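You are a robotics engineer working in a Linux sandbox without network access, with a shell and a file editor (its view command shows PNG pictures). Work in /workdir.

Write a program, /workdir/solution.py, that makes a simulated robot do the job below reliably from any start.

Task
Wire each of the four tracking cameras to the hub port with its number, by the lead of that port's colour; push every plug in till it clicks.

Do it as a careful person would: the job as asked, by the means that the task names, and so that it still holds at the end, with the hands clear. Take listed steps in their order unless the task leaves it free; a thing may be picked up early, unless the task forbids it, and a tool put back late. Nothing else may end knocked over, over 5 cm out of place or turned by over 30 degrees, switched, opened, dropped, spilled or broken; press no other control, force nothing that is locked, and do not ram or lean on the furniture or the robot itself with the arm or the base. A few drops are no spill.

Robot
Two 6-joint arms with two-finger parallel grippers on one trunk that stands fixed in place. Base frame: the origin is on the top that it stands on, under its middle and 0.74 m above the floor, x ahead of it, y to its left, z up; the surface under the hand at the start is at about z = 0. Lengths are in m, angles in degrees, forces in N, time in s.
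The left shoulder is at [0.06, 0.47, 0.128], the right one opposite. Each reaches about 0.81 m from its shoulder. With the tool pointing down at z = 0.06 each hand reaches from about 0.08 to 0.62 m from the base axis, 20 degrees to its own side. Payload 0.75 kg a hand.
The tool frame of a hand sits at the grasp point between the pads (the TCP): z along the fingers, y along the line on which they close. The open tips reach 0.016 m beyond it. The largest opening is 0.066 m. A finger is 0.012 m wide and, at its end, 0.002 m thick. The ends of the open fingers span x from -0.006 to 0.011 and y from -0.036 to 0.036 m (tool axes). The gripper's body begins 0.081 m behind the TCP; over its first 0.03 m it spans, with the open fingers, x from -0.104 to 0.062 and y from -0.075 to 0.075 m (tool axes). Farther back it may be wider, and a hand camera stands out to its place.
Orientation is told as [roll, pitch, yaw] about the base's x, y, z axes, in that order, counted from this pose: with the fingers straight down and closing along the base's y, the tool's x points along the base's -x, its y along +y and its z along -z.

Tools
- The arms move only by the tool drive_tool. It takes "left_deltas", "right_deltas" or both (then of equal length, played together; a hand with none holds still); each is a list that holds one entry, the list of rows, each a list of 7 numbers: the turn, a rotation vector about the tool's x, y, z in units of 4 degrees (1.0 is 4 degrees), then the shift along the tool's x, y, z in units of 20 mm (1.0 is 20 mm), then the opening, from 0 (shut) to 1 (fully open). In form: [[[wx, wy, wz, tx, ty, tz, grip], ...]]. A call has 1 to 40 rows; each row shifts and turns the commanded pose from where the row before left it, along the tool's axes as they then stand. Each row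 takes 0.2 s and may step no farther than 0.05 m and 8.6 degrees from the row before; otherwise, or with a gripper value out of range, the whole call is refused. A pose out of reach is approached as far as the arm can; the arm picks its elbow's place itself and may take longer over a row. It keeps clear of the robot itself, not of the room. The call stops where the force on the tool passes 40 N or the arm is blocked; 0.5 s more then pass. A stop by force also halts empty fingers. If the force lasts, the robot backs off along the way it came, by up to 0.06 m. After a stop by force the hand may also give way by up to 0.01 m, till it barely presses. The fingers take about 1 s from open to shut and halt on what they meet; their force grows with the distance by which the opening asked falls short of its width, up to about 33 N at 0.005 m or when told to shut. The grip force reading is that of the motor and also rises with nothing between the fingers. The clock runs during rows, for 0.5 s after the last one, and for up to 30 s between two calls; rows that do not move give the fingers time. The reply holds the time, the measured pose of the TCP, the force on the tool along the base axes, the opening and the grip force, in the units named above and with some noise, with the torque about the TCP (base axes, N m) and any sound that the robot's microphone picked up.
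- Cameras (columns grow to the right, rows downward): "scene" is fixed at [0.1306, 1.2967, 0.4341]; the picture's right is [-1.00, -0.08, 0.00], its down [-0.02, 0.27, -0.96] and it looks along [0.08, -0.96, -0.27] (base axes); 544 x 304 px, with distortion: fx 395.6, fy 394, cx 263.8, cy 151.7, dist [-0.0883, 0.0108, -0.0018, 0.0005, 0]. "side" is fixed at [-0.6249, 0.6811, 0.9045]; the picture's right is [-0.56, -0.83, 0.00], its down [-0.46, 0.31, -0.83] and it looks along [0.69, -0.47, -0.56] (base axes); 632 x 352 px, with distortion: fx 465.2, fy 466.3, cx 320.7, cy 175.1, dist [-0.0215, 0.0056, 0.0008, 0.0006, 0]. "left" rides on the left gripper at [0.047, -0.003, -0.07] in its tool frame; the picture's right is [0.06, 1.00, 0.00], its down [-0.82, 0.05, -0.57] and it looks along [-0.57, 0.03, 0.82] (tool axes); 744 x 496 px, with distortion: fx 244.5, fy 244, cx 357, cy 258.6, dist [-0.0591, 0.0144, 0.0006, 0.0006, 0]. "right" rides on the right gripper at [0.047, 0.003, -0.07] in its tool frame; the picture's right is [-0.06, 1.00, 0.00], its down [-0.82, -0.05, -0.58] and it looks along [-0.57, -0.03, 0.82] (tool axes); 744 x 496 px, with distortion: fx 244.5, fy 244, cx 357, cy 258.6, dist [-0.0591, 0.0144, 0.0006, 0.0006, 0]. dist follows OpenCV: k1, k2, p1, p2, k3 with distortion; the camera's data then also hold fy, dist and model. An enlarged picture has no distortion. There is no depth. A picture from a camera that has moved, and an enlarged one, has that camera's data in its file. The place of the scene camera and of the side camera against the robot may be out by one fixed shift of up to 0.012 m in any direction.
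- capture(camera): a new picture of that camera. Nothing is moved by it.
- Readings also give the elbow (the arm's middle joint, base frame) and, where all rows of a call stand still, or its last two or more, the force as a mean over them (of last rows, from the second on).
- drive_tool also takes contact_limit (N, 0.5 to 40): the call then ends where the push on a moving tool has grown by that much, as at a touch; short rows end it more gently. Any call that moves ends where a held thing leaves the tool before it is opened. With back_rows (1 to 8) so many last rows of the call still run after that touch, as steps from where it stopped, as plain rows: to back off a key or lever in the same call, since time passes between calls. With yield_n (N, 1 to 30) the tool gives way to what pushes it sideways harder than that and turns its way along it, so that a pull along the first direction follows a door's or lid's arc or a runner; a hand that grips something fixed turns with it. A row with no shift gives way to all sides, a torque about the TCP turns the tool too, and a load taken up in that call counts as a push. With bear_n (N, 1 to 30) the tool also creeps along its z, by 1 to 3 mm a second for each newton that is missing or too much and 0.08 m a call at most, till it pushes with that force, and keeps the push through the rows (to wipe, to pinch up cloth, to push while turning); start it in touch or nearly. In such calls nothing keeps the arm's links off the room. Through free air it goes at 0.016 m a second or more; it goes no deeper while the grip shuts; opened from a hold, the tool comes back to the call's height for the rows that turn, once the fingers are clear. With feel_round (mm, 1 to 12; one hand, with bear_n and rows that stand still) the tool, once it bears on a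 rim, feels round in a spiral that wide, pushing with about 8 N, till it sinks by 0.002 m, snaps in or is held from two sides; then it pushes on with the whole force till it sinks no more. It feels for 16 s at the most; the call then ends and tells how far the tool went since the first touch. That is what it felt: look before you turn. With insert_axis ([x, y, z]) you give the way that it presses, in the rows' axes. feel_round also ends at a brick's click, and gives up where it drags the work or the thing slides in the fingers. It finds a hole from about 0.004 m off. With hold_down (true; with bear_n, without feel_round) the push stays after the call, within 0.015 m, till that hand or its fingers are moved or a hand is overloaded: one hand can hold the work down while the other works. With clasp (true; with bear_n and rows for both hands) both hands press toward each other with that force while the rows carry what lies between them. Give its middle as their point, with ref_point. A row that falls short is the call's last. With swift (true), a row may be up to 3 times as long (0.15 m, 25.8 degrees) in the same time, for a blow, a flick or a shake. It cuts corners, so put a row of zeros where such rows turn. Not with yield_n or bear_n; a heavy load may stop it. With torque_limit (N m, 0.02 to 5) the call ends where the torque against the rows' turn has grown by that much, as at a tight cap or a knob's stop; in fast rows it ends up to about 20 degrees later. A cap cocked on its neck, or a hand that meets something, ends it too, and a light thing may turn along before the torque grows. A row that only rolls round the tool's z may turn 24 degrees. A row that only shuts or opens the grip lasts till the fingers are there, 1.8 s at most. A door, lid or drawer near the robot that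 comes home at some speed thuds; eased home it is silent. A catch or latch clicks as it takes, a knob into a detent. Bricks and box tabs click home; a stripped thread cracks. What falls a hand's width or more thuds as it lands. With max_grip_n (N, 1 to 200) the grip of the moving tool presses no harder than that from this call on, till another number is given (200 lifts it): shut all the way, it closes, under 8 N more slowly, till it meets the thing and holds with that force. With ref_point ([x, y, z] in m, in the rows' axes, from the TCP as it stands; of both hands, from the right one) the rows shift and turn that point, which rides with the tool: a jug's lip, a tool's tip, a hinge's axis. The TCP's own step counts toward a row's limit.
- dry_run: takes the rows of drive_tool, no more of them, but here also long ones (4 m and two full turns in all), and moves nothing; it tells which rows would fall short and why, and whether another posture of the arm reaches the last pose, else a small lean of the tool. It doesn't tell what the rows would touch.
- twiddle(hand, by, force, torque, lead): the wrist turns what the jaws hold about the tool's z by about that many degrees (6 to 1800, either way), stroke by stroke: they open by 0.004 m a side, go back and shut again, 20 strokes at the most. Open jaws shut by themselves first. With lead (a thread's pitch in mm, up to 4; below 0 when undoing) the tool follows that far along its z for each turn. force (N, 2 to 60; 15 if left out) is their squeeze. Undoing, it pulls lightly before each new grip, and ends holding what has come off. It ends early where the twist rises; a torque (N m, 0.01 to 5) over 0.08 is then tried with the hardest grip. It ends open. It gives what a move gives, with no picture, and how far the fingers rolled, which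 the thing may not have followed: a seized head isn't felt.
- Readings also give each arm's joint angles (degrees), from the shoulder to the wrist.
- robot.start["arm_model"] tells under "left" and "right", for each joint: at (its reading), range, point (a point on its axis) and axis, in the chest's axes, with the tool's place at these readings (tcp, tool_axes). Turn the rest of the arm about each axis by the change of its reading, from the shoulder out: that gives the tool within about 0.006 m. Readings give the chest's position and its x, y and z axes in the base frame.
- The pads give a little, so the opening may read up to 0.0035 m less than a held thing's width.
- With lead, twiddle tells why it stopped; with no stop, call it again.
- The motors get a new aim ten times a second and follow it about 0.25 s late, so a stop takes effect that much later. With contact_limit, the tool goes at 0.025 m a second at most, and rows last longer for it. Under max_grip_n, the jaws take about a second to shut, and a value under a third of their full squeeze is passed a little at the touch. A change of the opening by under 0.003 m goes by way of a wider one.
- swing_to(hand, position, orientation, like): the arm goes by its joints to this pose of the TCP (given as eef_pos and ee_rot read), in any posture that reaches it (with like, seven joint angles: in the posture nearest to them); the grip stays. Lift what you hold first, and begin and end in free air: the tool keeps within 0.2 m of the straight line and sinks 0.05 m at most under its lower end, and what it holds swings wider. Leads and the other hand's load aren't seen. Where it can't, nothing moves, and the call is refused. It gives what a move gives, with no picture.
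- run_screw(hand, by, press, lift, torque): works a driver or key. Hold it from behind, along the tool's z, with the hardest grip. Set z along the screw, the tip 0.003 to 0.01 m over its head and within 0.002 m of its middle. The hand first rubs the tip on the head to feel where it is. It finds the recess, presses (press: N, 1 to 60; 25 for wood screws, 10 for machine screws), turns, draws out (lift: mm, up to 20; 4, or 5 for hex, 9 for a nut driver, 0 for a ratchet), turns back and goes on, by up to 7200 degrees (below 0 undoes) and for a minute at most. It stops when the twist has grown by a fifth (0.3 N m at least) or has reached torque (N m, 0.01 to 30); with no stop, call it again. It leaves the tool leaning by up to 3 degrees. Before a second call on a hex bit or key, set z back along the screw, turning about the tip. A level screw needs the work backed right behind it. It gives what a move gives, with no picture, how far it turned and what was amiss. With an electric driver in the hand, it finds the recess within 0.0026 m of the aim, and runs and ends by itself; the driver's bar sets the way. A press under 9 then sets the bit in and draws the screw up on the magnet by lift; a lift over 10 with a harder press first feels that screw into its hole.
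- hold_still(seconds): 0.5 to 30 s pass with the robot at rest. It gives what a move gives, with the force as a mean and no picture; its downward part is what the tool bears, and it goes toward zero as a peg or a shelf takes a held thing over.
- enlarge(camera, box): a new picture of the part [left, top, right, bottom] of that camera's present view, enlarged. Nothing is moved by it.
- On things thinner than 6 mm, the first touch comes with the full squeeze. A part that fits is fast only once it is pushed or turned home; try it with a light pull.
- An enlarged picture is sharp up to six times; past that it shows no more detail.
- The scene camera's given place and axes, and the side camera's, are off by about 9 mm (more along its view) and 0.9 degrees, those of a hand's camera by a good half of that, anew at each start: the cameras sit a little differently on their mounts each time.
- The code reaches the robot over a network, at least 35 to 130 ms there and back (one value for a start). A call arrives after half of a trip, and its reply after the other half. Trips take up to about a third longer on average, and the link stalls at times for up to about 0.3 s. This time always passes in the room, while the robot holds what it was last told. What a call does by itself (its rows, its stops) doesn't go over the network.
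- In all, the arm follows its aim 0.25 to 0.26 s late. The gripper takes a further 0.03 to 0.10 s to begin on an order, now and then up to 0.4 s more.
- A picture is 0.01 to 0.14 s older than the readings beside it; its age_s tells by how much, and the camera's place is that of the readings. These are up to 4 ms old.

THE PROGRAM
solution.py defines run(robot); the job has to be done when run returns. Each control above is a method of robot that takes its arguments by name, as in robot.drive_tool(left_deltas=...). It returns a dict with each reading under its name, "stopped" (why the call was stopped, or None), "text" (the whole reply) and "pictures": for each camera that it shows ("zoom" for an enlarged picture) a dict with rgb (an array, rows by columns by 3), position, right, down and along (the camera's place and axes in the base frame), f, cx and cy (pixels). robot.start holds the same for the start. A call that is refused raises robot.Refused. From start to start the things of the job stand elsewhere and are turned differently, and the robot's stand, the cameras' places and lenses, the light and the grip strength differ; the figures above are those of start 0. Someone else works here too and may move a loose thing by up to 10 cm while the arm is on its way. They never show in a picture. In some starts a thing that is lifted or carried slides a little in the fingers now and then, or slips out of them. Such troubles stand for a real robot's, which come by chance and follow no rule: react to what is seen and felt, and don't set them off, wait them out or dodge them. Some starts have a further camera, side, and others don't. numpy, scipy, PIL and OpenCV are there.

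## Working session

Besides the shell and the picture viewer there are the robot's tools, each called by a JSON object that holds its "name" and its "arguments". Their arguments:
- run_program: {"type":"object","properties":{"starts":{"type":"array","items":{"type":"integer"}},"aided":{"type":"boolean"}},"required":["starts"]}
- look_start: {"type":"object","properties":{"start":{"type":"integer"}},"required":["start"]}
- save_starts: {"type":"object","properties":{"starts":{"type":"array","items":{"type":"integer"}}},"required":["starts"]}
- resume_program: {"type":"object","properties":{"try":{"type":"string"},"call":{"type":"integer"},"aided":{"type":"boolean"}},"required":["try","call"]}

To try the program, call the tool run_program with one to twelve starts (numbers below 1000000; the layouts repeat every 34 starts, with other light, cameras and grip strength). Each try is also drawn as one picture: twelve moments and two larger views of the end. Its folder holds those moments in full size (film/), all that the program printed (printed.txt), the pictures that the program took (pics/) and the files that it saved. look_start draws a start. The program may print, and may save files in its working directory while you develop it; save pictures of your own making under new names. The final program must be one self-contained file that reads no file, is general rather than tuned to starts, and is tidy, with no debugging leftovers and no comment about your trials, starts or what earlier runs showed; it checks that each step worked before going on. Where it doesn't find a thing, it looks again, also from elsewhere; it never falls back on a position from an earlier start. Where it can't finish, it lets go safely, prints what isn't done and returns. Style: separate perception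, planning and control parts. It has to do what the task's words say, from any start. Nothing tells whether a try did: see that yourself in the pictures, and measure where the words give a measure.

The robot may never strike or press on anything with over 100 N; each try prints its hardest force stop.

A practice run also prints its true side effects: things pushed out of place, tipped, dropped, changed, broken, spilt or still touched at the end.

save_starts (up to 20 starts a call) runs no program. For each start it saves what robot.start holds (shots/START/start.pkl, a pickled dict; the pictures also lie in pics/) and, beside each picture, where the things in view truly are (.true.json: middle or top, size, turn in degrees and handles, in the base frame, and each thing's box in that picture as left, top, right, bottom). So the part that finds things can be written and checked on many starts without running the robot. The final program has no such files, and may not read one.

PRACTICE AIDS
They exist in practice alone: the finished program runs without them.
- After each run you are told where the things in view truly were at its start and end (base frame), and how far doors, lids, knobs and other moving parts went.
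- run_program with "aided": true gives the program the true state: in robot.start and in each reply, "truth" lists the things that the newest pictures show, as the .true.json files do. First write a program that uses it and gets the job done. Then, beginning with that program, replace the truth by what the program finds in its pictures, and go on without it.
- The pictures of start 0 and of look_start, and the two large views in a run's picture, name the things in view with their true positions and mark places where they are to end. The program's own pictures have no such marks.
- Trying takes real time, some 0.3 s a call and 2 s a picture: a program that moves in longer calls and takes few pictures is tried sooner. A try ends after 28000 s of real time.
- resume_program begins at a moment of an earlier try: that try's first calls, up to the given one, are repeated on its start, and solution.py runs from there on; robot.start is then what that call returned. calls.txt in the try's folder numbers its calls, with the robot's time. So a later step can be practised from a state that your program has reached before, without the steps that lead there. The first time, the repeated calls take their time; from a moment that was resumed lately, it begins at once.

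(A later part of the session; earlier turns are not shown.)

```bash
cd /workdir && cat src/p_job.py src/g_room.py
```

```text
# ======================================================================== job

MOST_TRIES = 30         # of taking or moving a plug, for each socket
MOST_FUMBLES = 4        # vain tries in a row at taking a plug, before it is moved by its lead
MOST_PULLS = 5          # at a lead, before its plug is taken even with another lead across it
MOST_SEARCHES = 10
MOST_ROUNDS = 6         # of wiring and checking


class Job:
    def __init__(self, robot):
        self.robot = robot
        self.hands = {name: Hand(robot, name) for name in HANDS}
        self.rail = self.planner = None
        self.plugs = []
        self.pops_seen_to = 0

    def use(self, name):
        """A hand, with the other one out of its way."""
        for hand in self.hands.values():
            if hand.name != name:
                hand.park()
        return self.hands[name]

    def get_ready(self):
        """Bring both arms into their working posture and find how their cameras sit."""
        for hand in self.hands.values():
            hand.swing(pose((0.13, 0.3 * hand.side, 0.26), tool_turn(0, 0)))
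        for hand in self.hands.values():
            for x, y, pitch in ((0.13, 0.3, 0), (0.17, 0.24, -10), (0.2, 0.3, -15)):
                hand.move(pose((x, y * hand.side, 0.26), tool_turn(0, pitch)))
                if hand.calibrate(hand.look()):
                    break

    def scan_rail(self, hand, x, y):
        """The camera's place and the empty sockets that it sees, looking ahead from a place."""
        least = 0.17 if abs(y) < 0.3 else 0.26
        hand.travel(pose((max(x, least), y, 0.17), tool_turn(0, 36)))
        view = hand.look()
        faces = [pose((face, view.eye[1], 0.036), rot("z", yaw)) for yaw in (-7, 7)
                 for face in view.eye[0] + np.arange(0.1, 0.42, 0.02)]
        return view.eye, find_sockets(view, faces, 0.42, 0.05)

    def find_rail(self):
        """Look along the rail until both sockets of every colour are known."""
        pictures, blind = [], itertools.cycle((0.19, 0.32, 0.26, 0.38))
        for y in (0.22, 0.36, 0.08, 0.46, 0.28, 0.14, 0.0):
            for name, hand in self.hands.items():
                x = self.rail.face_x(y * hand.side) - 0.14 if self.rail else next(blind)
                eye, finds = self.scan_rail(hand if y == 0.22 else self.use(name), x, y * hand.side)
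                if finds:
                    pictures.append((eye, finds))
                    self.rail = Rail(pictures)
            if self.rail and len(self.rail.sockets) == 2 * len(COLOURS):
                break
        if self.rail:
            self.planner = Planner(self.rail, [hand.arm for hand in self.hands.values()],
                                   lambda arm, tools: self.use(arm.name).could_go(tools))

    def missing(self):
        """The colours of which fewer plugs have been seen clearly than sockets are empty."""
        return [colour for colour in COLOURS
                if sum(p.colour == colour and p.score > 0.82 for p in self.plugs)
                < sum(not s.filled for s in self.rail.of(colour))]

    def note(self, plugs):
        """Add plugs to those known; of two sightings of one plug the clearer is kept."""
        known, self.plugs = self.plugs + plugs, []
        for plug in sorted(known, key=lambda plug: -plug.score):
            if all(p.colour != plug.colour or distance(p.pose, plug.pose) > 0.06 for p in self.plugs):
                self.plugs.append(plug)

    def look_for_plugs(self, hand, x, y):
        room, missing = self.planner.room, self.missing()
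        table = map_round(look_down(hand, room, x, y), np.array([x, y, BODY[2] / 2]), 0.28)
        self.note(loose_plugs(table, self.rail, missing) + hidden_plugs(table, room, missing))

    def search(self, offset):
        """Look over the table strip by strip until no plug is missing."""
        for y, first in ((0.3, 0.1), (0.08, 0.1), (0.5, 0.18)):
            for name, hand in self.hands.items():
                last = self.rail.face_x(y * hand.side) - 0.07
                for x in np.linspace(last, first, int(np.ceil(abs(last - first) / 0.14)) + 1):
                    if self.missing():
                        self.look_for_plugs(self.use(name), x + offset, (y - offset) * hand.side)

    def take(self, hand, socket, plug, grasp, room):
        """Take a plug as planned; False if it has to be planned anew."""
        planned_for, was_covered = plug.pose, bool(plug.covers)
        careful = socket.pulls < MOST_PULLS
        hand.grip = grasp.opening / FULL_OPENING
        hand.travel(grasp.tool(plug.pose, HOVER))
        socket.fumbles += 1
        if not sight_plug(hand.look(), self.rail, plug, 0.13):
            self.plugs.remove(plug)
            self.look_for_plugs(hand, *planned_for[:2, 3])
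            return False
        if plug.covers and careful:
            socket.fumbles = MOST_FUMBLES * was_covered
            return False
        if (distance(planned_for, plug.pose) > 0.045 or on_side(plug.pose) != on_side(planned_for)
                or abs(wrap(heading(plug.pose) - heading(planned_for))) > 25
                or not self.planner.feasible(hand.arm, grasp, plug.pose, room=room)
                or not self.planner.allowed(hand.arm, grasp, plug.pose, 0.003)):
            return False
        self.rail.disturb(plug.pose, 0.11)
        if not (close_in(hand, self.rail, plug, grasp) and grip_plug(hand, plug, grasp)):
            return False
        alone = not careful or lift_alone(hand, plug, grasp)
        socket.fumbles = 0 if alone else MOST_FUMBLES
        return alone

    def put_down(self, hand, plug, grasp, spot, socket, other_end):
        """Carry a plug to a place and set it down where no other lead lies."""
        release = grasp.released()
        if hand.carry(release.tool(spot, 0.055), self.rail):
            clutter = map_round(hand.look(), spot[:3, 3], 0.1).clutter(plug.colour)
            free = self.planner.spot(hand.arm, grasp, plug.pose, socket, other_end, spot, clutter)
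            spot = spot if free is None else free
            hand.move(release.tool(spot, 0.04), rest=0)
            plug.pose, plug.covers = spot, []
        else:
            plug.pose = pose((*hand.tool[:2, 3], spot[2, 3]), spot[:3, :3])
        if hand.holds():
            set_down(hand, release.tool(plug.pose))

    def pull_out(self, socket, plug):
        """Draw a plug that can't be taken where it lies into the open by its lead."""
        socket.fumbles, socket.pulls = 0, socket.pulls + 1
        place = np.r_[plug.pose[:2, 3], np.clip(plug.pose[2, 3], 0, BODY[2] / 2)]
        hand = self.use("left" if place[1] > 0 else "right")
        table = map_round(look_down(hand, self.planner.room, *place[:2]), place, 0.25)
        plan = self.planner.pull(plug.pose, follow(table.pieces(plug.colour), plug.pose),
                                 table.clutter(plug.colour))
        self.plugs.remove(plug)
        if plan is not None:
            arm, grasp, piece, step = plan
            hand = self.use(arm.name)
            self.rail.disturb(piece, 0.11)
            pulled = pull_lead(hand, plug.colour, piece, grasp, step)
            self.look_for_plugs(hand, *(place + pulled * step)[:2])

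    def move_plug(self, socket, plug, other_end):
        """Bring a plug to where it can be taken straight to its socket."""
        plan = self.planner.shift(plug.pose, socket, other_end)
        if plan is None:
            self.pull_out(socket, plug)
            return
        arm, grasp, spot = plan
        hand = self.use(arm.name)
        room = min(self.planner.clearance(arm, grasp, plug.pose) - 0.012, 0.006)
        if self.take(hand, socket, plug, grasp, room):
            self.put_down(hand, plug, grasp, spot, socket, other_end)

    def work_on(self, socket, plug, other_end):
        """One step toward filling a socket: measure it, move its plug within reach, or plug in."""
        socket.tries += 1
        if plug.hidden or socket.fumbles >= MOST_FUMBLES:
            self.pull_out(socket, plug)
            return
        direct = self.planner.direct(plug.pose, socket) if socket.fumbles < MOST_FUMBLES - 1 else None
        if direct is None:
            self.move_plug(socket, plug, other_end)
            return
        arm, grasp = direct
        hand = self.use(arm.name)
        if arm.name not in socket.close:
            socket.tries -= sight_socket(hand, socket, grasp.pitch)
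        elif self.take(hand, socket, plug, grasp, 0.008):
            socket.filled = plug_in(hand, self.rail, socket, grasp)
            if hand.holds():
                spot = seated(socket.level(hand.name), CARRY_GAP)
                spot[2, 3] = resting_height(plug.pose)
                self.put_down(hand, plug, grasp, spot, socket, other_end)
            else:
                self.plugs.remove(plug)

    def wire(self):
        """Work until every socket is filled or has had its tries."""
        searches = 0
        while any(not s.filled and s.tries < MOST_TRIES for s in self.rail.sockets):
            task = self.planner.next_task(self.plugs, MOST_TRIES)
            if task is not None:
                self.work_on(*task)
            elif searches < MOST_SEARCHES:
                self.search((0, 0.04, -0.03)[searches % 3])
                searches += 1
            else:
                return

    def inspect(self):
        """Look along the rail once more; False if a plug has come out again."""
        filled = [socket for socket in self.rail.sockets if socket.filled]
        across = [socket.rough[1, 3] for socket in self.rail.sockets]
        for y in np.linspace(max(across) - 0.06, min(across) + 0.06, 3):
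            hand = self.use("left" if y > 0 else "right")
            _, finds = self.scan_rail(hand, self.rail.face_x(y) - 0.13, y)
            for socket, (colour, found) in itertools.product(filled, finds):
                if socket.filled and socket.colour == colour and distance(socket.rough, found) < 0.06:
                    arm, pitch = self.planner.entry_options(socket)[0]
                    socket.filled = not sight_socket(self.use(arm.name), socket, pitch)
        return all(socket.filled for socket in filled)

    def secure(self):
        """Push those plugs once more that may have been loosened; False if there were any."""
        pops = sum(hand.pops for hand in self.hands.values())
        doubtful = [socket for socket in self.rail.sockets
                    if socket.filled and (socket.disturbed or pops > self.pops_seen_to)]
        self.pops_seen_to = pops
        for socket in doubtful:
            socket.filled, socket.disturbed = push_again(self.use(socket.pushed_by), socket), False
        return not doubtful

    def do(self):
        self.get_ready()
        self.find_rail()
        for _ in range(MOST_ROUNDS if self.rail else 0):
            self.wire()
            if self.inspect() and self.secure():
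                break

    def finish(self):
        """Let go safely, take the hands clear and tell what is not done."""
        for hand in self.hands.values():
            if hand.holds():
                set_down(hand, shifted(hand.tool, (0.012 - hand.tool[2, 3]) * UP))
            hand.grip = 1.0
            hand.park()
        for colour in COLOURS:
            filled = sum(s.filled for s in self.rail.of(colour)) if self.rail else 0
            if filled < 2:
                print(f"Not done: the {colour} lead has {filled} of its 2 plugs in.")


def run(robot):
    job = Job(robot)
    try:
        job.do()
    except robot.Refused as refusal:
        print("Stopped, as the robot refused a call:", refusal)
    job.finish()
# ------------------------------------------------------------------------ the things on the table

class Socket:
    """A socket: where it roughly is, and where each hand has seen it from close by."""

    def __init__(self, colour, rough):
        self.colour, self.rough = colour, rough
        self.close = {}
        self.filled = self.disturbed = False
        self.pushed_by = self.pushed_at = None
        self.tries = self.fumbles = self.pulls = 0

    def level(self, name):
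        """Its pose for a hand, upright and square to the rail."""
        return pose(self.close.get(name, self.rough)[:3, 3], self.rough[:3, :3])


class Plug:
    """A loose plug as last seen; a hidden one is known only by its lead running out of sight."""

    def __init__(self, colour, place, score, hidden=False):
        self.colour, self.pose, self.score, self.hidden = colour, place, score, hidden
        self.covers, self.crowded = [], False


class Rail:
    """The row of cameras and the hub, put together from pictures of their sockets."""

    def __init__(self, pictures):
        """`pictures` holds, for each picture, its camera's place and its (colour, pose) finds."""
        groups = [np.array([socket[:3, 3] for _, socket in finds]) for _, finds in pictures]
        spread = np.vstack([group - group.mean(axis=0) for group in groups])
        slope = spread[:, 0] @ spread[:, 1] / (spread[:, 1] @ spread[:, 1] + 1e-3)
        turn = rot("z", -np.degrees(np.arctan(slope)))
        self.frame = pose(np.vstack(groups).mean(axis=0), turn)
        self.sockets = []
        for _, colour, place in sorted((np.linalg.norm(socket[:3, 3] - eye), colour, tuple(socket[:3, 3]))
                                       for eye, finds in pictures for colour, socket in finds):
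            known = self.of(colour)
            if len(known) < 2 and all(abs(s.rough[1, 3] - place[1]) > 0.07 for s in known):
                self.sockets.append(Socket(colour, pose(place, turn)))

    def of(self, colour):
        return sorted((s for s in self.sockets if s.colour == colour), key=lambda s: s.rough[1, 3])

    def gap(self, points):
        """How far points lie in front of the sockets."""
        return -apply(inverse(self.frame), points)[..., 0]

    def face_x(self, y):
        origin, normal = self.frame[:3, 3], self.frame[:3, 0]
        return origin[0] - (y - origin[1]) * normal[1] / normal[0]

    def disturb(self, place, radius):
        """Note that the plugs that are in round a pose may have been pushed or tugged at."""
        for socket in self.sockets:
            socket.disturbed |= socket.filled and distance(socket.rough, place) < radius

    def keep_off(self, tool):
        return shifted(tool, -max(CARRY_GAP - self.gap(tool[:3, 3]), 0) * self.frame[:3, 0])


def gripper_points(opening):
    """Points on the outside of the gripper, in the tool frame."""
    half = opening / 2
    sections = np.array([(-0.003, 0.008, half + 0.003, 0.0165), (-0.015, 0.015, half + 0.018, -0.015),
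                         (-0.028, 0.025, half + 0.034, -0.045)])
    sections = np.vstack([np.linspace(a, b, 4) for a, b in zip(sections, sections[1:])]
                         + [[(-0.022, 0.022, 0.075, z) for z in (-0.078, -0.1)],
                            [(-0.104, -0.06, 0.024, z) for z in (-0.081, -0.125)],
                            [(0.04, 0.062, 0.02, -0.06), (-0.04, 0.04, 0.04, -0.16)]])
    return np.array([(x, y, z) for front, back, side, z in sections
                     for x in np.linspace(front, back, 3) for y in np.linspace(-side, side, 5)])


class Room:
    """What a gripper has to keep clear of: the rail, plugs already in, and the robot's own body."""

    ELBOW_ROOM = 0.235      # from a foot's axis; farther out the body is in no grasp's way

    def __init__(self, rail, arms):
        self.rail = rail
        self.feet = np.array([arm.shoulder[:2] for arm in arms])
        self.posts = [(np.zeros(2), 0.04, 0.6)]
        for foot in self.feet:
            self.posts += [(foot, 0.105, 0.011), (foot, 0.085, 0.15)]

    def foot_distance(self, places):
        return np.linalg.norm(np.asarray(places)[..., None, :2] - self.feet, axis=-1).min(axis=-1)

    def body_distance(self, places):
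        """How far places are from the axis of a foot, or from the slimmer trunk between them."""
        trunk = np.linalg.norm(np.asarray(places)[..., :2], axis=-1) + 0.045
        return np.minimum(self.foot_distance(places), trunk)

    def openness(self, places):
        """How far places lie within the part of the table where plugs are easy to take."""
        return np.minimum(self.body_distance(places) - self.ELBOW_ROOM,
                          self.rail.gap(places) - CARRY_GAP + 0.01)

    def toward_body(self, place):
        axes = np.vstack([self.feet, (0, 0)]) - place[:2]
        return unit([*axes[np.argmin(np.linalg.norm(axes, axis=1))], 0])

    def clearance(self, name, tool, opening):
        points = apply(tool, gripper_points(opening))
        gaps = [np.maximum(np.linalg.norm(points[:, :2] - middle, axis=1) - radius, points[:, 2] - top)
                for middle, radius, top in self.posts]
        for socket in self.rail.sockets:
            local = apply(inverse(socket.level(name)), points)
            boxes = [((0.05, 0, 0.015), (0.05, 0.075, 0.06))]
            if socket.filled:
                boxes.append(((-0.03, 0, 0), (0.03, 0.009, 0.008)))
            gaps += [np.max(np.abs(local - middle) - half, axis=1) for middle, half in boxes]
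        return float(np.min(gaps))
```

```bash
cd /workdir && cat src/h_plan.py src/f_reach.py
```

```text
# ------------------------------------------------------------------------ grasps

HOVER = 0.07            # height over a grasp from which the plug is first looked at
STAND_OFF = 0.042       # from a plug's nose to its socket, where lining up begins
CARRY_GAP = 0.11        # least distance from the rail at which a plug is carried or put down
LEAD_SPAN = 0.56        # how far apart a lead's plugs may be without a pull
ENTRY_PITCHES = (25, 31, 19, 37, 42)
STEEPEST_PITCH = 43     # beyond it the hand's camera comes too near the table


class Grasp:
    """A way to hold a lying plug: by its sides (yaw 0 or 180) or end to end (yaw 90 or -90).

    End to end, the fingertips rest on the metal tip and the boot and pinch the top of the body.
    That needs no room beside the plug, and a change of pitch to `release_pitch` rolls it over.
    """

    def __init__(self, yaw, pitch, roll=0.0, release_pitch=None):
        self.yaw, self.pitch, self.roll = yaw, pitch, roll
        self.release_pitch = pitch if release_pitch is None else release_pitch
        self.endwise = abs(yaw) == 90
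        self.width = BODY[0] if self.endwise else BODY[1]
        self.opening = self.width + (0.011 if self.endwise else 0.013)
        self.cost = abs(pitch - 25) / 25 + abs(roll) / 20 + 1.5 * self.endwise

    def tool(self, plug, lift=0.0, shallow=False):
        """The tool's pose at the grasp, or `lift` before it; it leans with a tilted plug."""
        yaw, pitch, roll = heading(plug) + self.yaw, self.pitch, self.roll
        if not self.endwise:
            tilts = np.degrees(np.arcsin(plug[2, :2])) * (1 if self.yaw == 0 else -1)
            raised, rolled = np.where(np.abs(tilts) > (8, 12), tilts, 0)
            pitch = np.clip(pitch + raised, min(pitch, 0), STEEPEST_PITCH)
            roll = np.clip(roll + rolled, -20, 20)
        turn = tool_turn(yaw, pitch, roll)
        tips = np.array([(x, side * (self.opening / 2 + 0.002), 0.0165)
                         for x in (-0.003, 0.008) for side in (-1, 1)])
        middle = (0.003, 0, 0.0165) if self.endwise else (-0.0005, 0, 0.0135)
        depth = -0.004 if self.endwise else 0.002 if shallow and not roll else 0.006
        down = tool_turn(yaw, 0, roll)[:, 2]
        sink = (np.min((tips - middle) @ turn[2]) + depth) / -down[2]
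        way_in = tool_turn(yaw, pitch / 3, roll)[:, 2]
        return pose(plug[:3, 3] - turn @ middle + sink * down - lift * way_in, turn)

    def released(self):
        return Grasp(self.yaw, self.release_pitch)


def resting_height(plug):
    """The height at which a plug is put down: flat on the table, wherever it was taken."""
    return min(plug[2, 3], BODY[2] / 2)


def seated(socket, gap=-TIP[0]):
    """The pose of a plug whose nose is `gap` short of a socket; all the way in by default."""
    return socket @ pose((-gap - NOSE, 0, 0))


class Planner:
    """Chooses hands, grasps and places to put plugs down."""

    def __init__(self, rail, arms, clear_of_body):
        """`clear_of_body(arm, tools)` asks the robot whether it can go through these poses."""
        self.rail, self.arms, self.room = rail, arms, Room(rail, arms)
        self.clear_of_body = clear_of_body
        self.entries = {}

    def entry_options(self, socket):
        """The arms and pitches that push a plug into a socket without stretching needlessly."""
        if socket not in self.entries:
            options = []
            for arm, pitch in itertools.product(self.arms, ENTRY_PITCHES):
                tools = [Grasp(0, pitch).tool(seated(socket.rough, gap))
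                         for gap in (-0.02, STAND_OFF + 0.02)]
                if arm.reaches(*tools):
                    options.append((arm.spare_reach(tools[0]), arm, pitch))
            enough = min(0.035, max((spare for spare, _, _ in options), default=0) - 0.008)
            self.entries[socket] = [(arm, pitch) for spare, arm, pitch in options if spare >= enough]
        return self.entries[socket]

    def clearance(self, arm, grasp, plug):
        return min(self.room.clearance(arm.name, grasp.tool(plug, lift), grasp.opening)
                   for lift in (0, 0.03))

    def feasible(self, arm, grasp, plug, spare=0.0, room=0.014):
        """Whether an arm can make a grasp, with so much reach and room to spare."""
        tool = grasp.tool(plug)
        return (arm.spare_reach(tool) >= spare and self.clearance(arm, grasp, plug) >= room
                and arm.reaches(tool, arm.drawn_in(grasp.tool(plug, HOVER))))

    def allowed(self, arm, grasp, plug, margin=0.008):
        """Whether the robot, which keeps clear of its own body, lets an arm make a grasp."""
        if self.room.body_distance(plug[:3, 3]) > Room.ELBOW_ROOM:
            return True
        nearer = shifted(plug, margin * self.room.toward_body(plug[:3, 3]))
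        return self.clear_of_body(arm, [grasp.tool(nearer, lift) for lift in (HOVER, 0.03, -0.005)])

    def direct(self, plug, socket, spare=0.0):
        """The arm and grasp that take a plug straight to its socket, or None."""
        if on_side(plug):
            return None
        options = [(arm, Grasp(0, pitch, roll)) for arm, pitch in self.entry_options(socket)
                   for roll in ((0,) if spare else (0, 9, -9, 17, -17))]
        for arm, grasp in sorted(options, key=lambda option: option[1].cost):
            tool = grasp.tool(plug)
            if (arm.spare_reach(tool) >= spare and abs(arm.angles(tool)[0]) < 150
                    and self.feasible(arm, grasp, plug, spare, 0.014 + spare / 2)
                    and self.allowed(arm, grasp, plug)):
                return arm, grasp
        return None

    def shift(self, plug, socket, other_end):
        """The arm, grasp and place that bring a plug to where it can be taken directly, or None."""
        if on_side(plug):
            grasps = [Grasp(yaw, pitch, release_pitch=release) for yaw in (90, -90)
                      for pitch, release in ((-15, 42), (40, -17))]
        else:
            grasps = [Grasp(yaw, pitch, roll) for yaw in (0, 180) for pitch in (25, 10, 38, -10)
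                      for roll in (0, 15, -15)]
            grasps += [Grasp(yaw, pitch) for yaw in (90, -90) for pitch in (28, 36, 15)]

        def cost(option):
            short = (0.004 if option[1].endwise else 0.016) - self.clearance(*option, plug)
            return option[1].cost + (4 + 300 * short if short > 0 else 0)

        options = [(arm, grasp) for arm in self.arms for grasp in grasps
                   if self.feasible(arm, grasp, plug, room=-0.015 if grasp.endwise else 0.004)]
        options = (option for option in sorted(options, key=cost) if self.allowed(*option, plug))
        for arm, grasp in itertools.islice(options, 6):
            spot = self.spot(arm, grasp, plug, socket, other_end)
            if spot is not None:
                return arm, grasp, spot
        return None

    def pull(self, plug, pieces, clutter):
        """The arm, grasp, piece of cable and step that draw a plug into the open, or None."""
        steps = np.array([length * rot("z", yaw)[:, 0] for yaw in range(0, 360, 15)
                          for length in np.arange(0.07, 0.2, 0.02)])
        grasps = [Grasp(yaw, pitch, roll) for roll in (0, 15, -15) for pitch in (10, -10, 25)
                  for yaw in (0, 180)]
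        ends = plug[:3, 3] + steps
        gain = (np.minimum(self.room.openness(ends), 0.01) - 0.1 * np.linalg.norm(steps, axis=1)
                - 0.04 * crowding(ends, np.full(len(ends), heading(plug)), clutter))
        for piece in pieces:
            if not 0.04 < distance(piece, plug) < 0.25:
                continue
            merit = gain + np.minimum(self.room.openness(piece[:3, 3] + steps), 0)
            drawing = unit(steps) @ unit((piece - plug)[:3, 3]) > 0.4
            for grasp, arm in itertools.product(grasps, self.arms):
                if self.feasible(arm, grasp, piece, room=0.025) and self.allowed(arm, grasp, piece, 0.015):
                    for step in steps[drawing][np.argsort(-merit[drawing])]:
                        if self.feasible(arm, grasp, shifted(piece, step)):
                            return arm, grasp, piece, step
        return None

    def spot(self, arm, grasp, plug, socket, other_end, around=None, clutter=()):
        """The best place to put down a plug taken from `plug`; near `around`, if that is given."""
        if around is None:
            x, y, yaw = np.meshgrid(np.arange(0.12, 0.45, 0.02), np.arange(-0.5, 0.5, 0.02),
                                    heading(plug) * np.array([1, 0.67, 0.33, 0]))
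        else:
            steps = np.arange(-0.048, 0.0481, 0.008)
            x, y, yaw = np.meshgrid(around[0, 3] + steps, around[1, 3] + steps, heading(around))
        places, yaw = np.c_[x.ravel(), y.ravel(), np.full(x.size, resting_height(plug))], yaw.ravel()
        way = np.linalg.norm(places - (plug if around is None else around)[:3, 3], axis=1)
        cost = way + 0.0005 * np.abs(yaw - heading(plug)) + 0.2 * crowding(places, yaw, clutter)
        if other_end is not None:
            cost += 5 * np.maximum(np.linalg.norm(places - other_end, axis=1) - LEAD_SPAN + 0.04, 0)
        free = (self.room.openness(places) > 0) & ((way > 0.05) | (around is not None))
        taken_at, release = arm.angles(grasp.tool(plug))[0], grasp.released()
        for i in np.flatnonzero(free)[np.argsort(cost[free])]:
            spot = pose(places[i], rot("z", yaw[i]))
            tool = release.tool(spot)
            if (arm.spare_reach(tool) > 0.01 and abs(arm.angles(tool)[0] - taken_at) < 135
                    and self.direct(spot, socket, 0.035 if around is None else 0.02)
                    and self.feasible(arm, release, spot)):
                return spot
        return None

    def next_task(self, plugs, most_tries):
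        """The socket to fill next, its plug and where that lead's other end is; or None.

        What is begun is finished. Plugs near the rail go first, while no plug that is in hangs over
        them, and a plug waits for a lead across it that is yet to be moved. A lead is stiff, so of
        its two ends the one goes first whose move shoves the other one less.
        """
        tasks = []
        for colour in COLOURS:
            sockets = self.rail.of(colour)
            empty = [s for s in sockets if not s.filled]
            loose = sorted((p for p in plugs if p.colour == colour), key=lambda p: -p.score)
            loose = sorted(loose[:len(empty)], key=lambda p: p.pose[1, 3])
            if len(loose) == 1:
                empty = [min(empty, key=lambda s: distance(s.rough, loose[0].pose))]
            for socket, plug in zip(empty, loose):
                ends = [p.pose for p in loose if p is not plug] + [s.rough for s in sockets if s.filled]
                shove = (distance(ends[0], plug.pose) - distance(ends[0], socket.rough)
                         if len(loose) == 2 else 0)
                place = plug.pose[:3, 3]
                waits = (plug.hidden
                         or any(not s.filled for c in plug.covers for s in self.rail.of(c))
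                         or any(self.rail.gap(p.pose[:3, 3]) < min(0.09, self.rail.gap(place))
                                and abs((p.pose - socket.rough)[1, 3]) < 0.08 for p in plugs))
                cost = (min(self.rail.gap(place), self.room.body_distance(place) - 0.06, 0.15)
                        + 0.25 * max(shove, 0) + 0.3 * waits
                        - 0.15 * (socket.tries > 0) + 0.05 * max(socket.tries - 4, 0))
                if socket.tries < most_tries:
                    tasks.append((cost, socket, plug, ends[0][:3, 3] if ends else None))
        return min(tasks, key=lambda task: task[0])[1:] if tasks else None


def crowding(places, yaws, clutter):
    """How much other leads would be in the way of a plug at each place, from 0 to 1."""
    if not len(clutter):
        return np.zeros(len(places))
    off = (clutter[None, ::2] - places[:, None])[..., :2]
    cos, sin = np.cos(np.radians(yaws))[:, None], np.sin(np.radians(yaws))[:, None]
    along, across = cos * off[..., 0] + sin * off[..., 1], cos * off[..., 1] - sin * off[..., 0]
    nearest = np.hypot(np.maximum(np.abs(along) - 0.02, 0), across).min(axis=1)
    return np.clip((0.03 - nearest) / 0.02, 0, 1)


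# ======================================================================== planning

TOOL_DOWN = np.diag([-1.0, 1.0, -1.0])
UP = np.array([0.0, 0.0, 1.0])


def tool_turn(yaw, pitch, roll=0.0):
    """A tool that faces `yaw`, its fingers leaning forward by `pitch` and left by `roll`."""
    return Rotation.from_euler("ZXY", (yaw, roll, -pitch), degrees=True).as_matrix() @ TOOL_DOWN


def tool_angles(tool):
    yaw, roll, pitch = Rotation.from_matrix(tool[:3, :3] @ TOOL_DOWN).as_euler("ZXY", degrees=True)
    return np.array([yaw, -pitch, roll])


class ArmModel:
    """Which poses an arm reaches with its elbow up and room to spare in every joint."""

    JOINTS = [0, 1, 3, 4, 5, 6]
    SPARE_REACH, SPARE_ANGLE, LEAST_WRIST_BEND = 0.022, 6.0, 18.0

    def __init__(self, start, name):
        self.name = name
        model = start["arm_model"][name]
        chest = pose(start["chest position"], np.array(start["chest axes"]).T)
        self.at, self.limits = np.array(model["at"]), np.array(model["range"])
        self.points = apply(chest, model["point"])
        self.axes = unit(np.array(model["axis"]) @ chest[:3, :3].T)
        self.tool = chest @ pose(model["tcp"], np.array(model["tool_axes"]).T)
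        self.shoulder, elbow, wrist = self.points[[1, 3, 5]]
        self.wrist = apply(inverse(self.tool), wrist)
        self.reach = (np.linalg.norm(elbow - self.shoulder) + np.linalg.norm(wrist - elbow)
                      - self.SPARE_REACH)

    def forward(self, joints):
        """The tool's pose at these joint angles, and its Jacobian."""
        chain, axes, points = np.eye(4), [], []
        for j in self.JOINTS:
            axes.append(chain[:3, :3] @ self.axes[j])
            points.append(apply(chain, self.points[j]))
            turn = cv2.Rodrigues(self.axes[j] * np.radians(joints[j] - self.at[j]))[0]
            chain = chain @ pose(self.points[j] - turn @ self.points[j], turn)
        tool = chain @ self.tool
        return tool, np.vstack([np.cross(axes, tool[:3, 3] - points).T, np.transpose(axes)])

    def bearing(self, tool):
        way = apply(tool, self.wrist) - self.shoulder
        return float(np.degrees(np.arctan2(way[1], way[0])))

    def angles(self, tool):
        """Yaw, pitch and roll of a tool, the yaw counted so that the last joint does not wrap."""
        angles, bearing = tool_angles(tool), self.bearing(tool)
        angles[0] = bearing + wrap(angles[0] - bearing)
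        return angles

    def spare_reach(self, tool):
        return self.reach - np.linalg.norm(apply(tool, self.wrist) - self.shoulder)

    def posture(self, tool):
        """Joint angles that give this tool pose, or None."""
        if self.spare_reach(tool) < 0:
            return None
        sense, bearing = self.axes[0, 2], self.bearing(tool)
        joints = np.array([sense * bearing, 0, 0, 100, 0, 70,
                           sense * wrap(bearing - tool_angles(tool)[0])], float)
        for _ in range(25):
            reached, jacobian = self.forward(joints)
            error = np.r_[(tool - reached)[:3, 3],
                          np.radians(turn_vector(tool[:3, :3] @ reached[:3, :3].T))]
            if np.linalg.norm(error) < 1e-3:
                room = np.minimum(joints - self.limits[:, 0], self.limits[:, 1] - joints)
                fits = room[self.JOINTS].min() > self.SPARE_ANGLE and joints[3] > 30
                return joints if fits and joints[5] > self.LEAST_WRIST_BEND else None
            step = np.linalg.solve(jacobian.T @ jacobian + 1e-5 * np.eye(6), jacobian.T @ error)
            joints[self.JOINTS] += np.degrees(step * min(1.0, 0.5 / np.abs(step).max()))
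        return None

    def reaches(self, *tools, spare=0.0):
        return (all(self.spare_reach(tool) >= spare for tool in tools)
                and all(self.posture(tool) is not None for tool in tools))

    def drawn_in(self, tool):
        """A pose moved level toward the shoulder, if need be, until it is within reach."""
        way = unit((self.shoulder - apply(tool, self.wrist)) * (1, 1, 0))
        for _ in range(40):
            if self.spare_reach(tool) < 0:
                tool = shifted(tool, 0.005 * way)
        return tool

    def between(self, start, end, step, turn):
        """Poses evenly spaced along the straight way from `start`, ending at `end`."""
        angles = self.angles(start), self.angles(end)
        count = max(1, int(np.ceil(max(distance(start, end) / step,
                                       np.linalg.norm(angles[1] - angles[0]) / turn))))
        return [pose(place, tool_turn(*turns)) for place, turns in
                zip(np.linspace(start[:3, 3], end[:3, 3], count + 1), np.linspace(*angles, count + 1))][1:]

    def route(self, start, goal, height, keep_off=None):
        """Poses that rise to `height`, cross over round the arm's own foot and sink to `goal`.

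        `keep_off` moves a pose of the crossing away from the rail.
        """
        ends = [shifted(tool, max(height - tool[2, 3], 0) * UP) for tool in (start, goal)]
        radii = [min(0.23, np.linalg.norm((tool[:3, 3] - self.shoulder)[:2])) for tool in ends]
        if keep_off is not None:
            ends = [keep_off(tool) for tool in ends]
        crossing = ends[:1] + self.between(*ends, 0.036, 6.5)
        way = []
        for i, tool in enumerate(crossing):
            radius = min(0.23, radii[0] + 0.025 * i, radii[1] + 0.025 * (len(crossing) - 1 - i))
            out = (tool[:3, 3] - self.shoulder) * (1, 1, 0)
            way.append(self.drawn_in(shifted(tool, max(radius - np.linalg.norm(out), 0) * unit(out))))
        return way + [goal]
```

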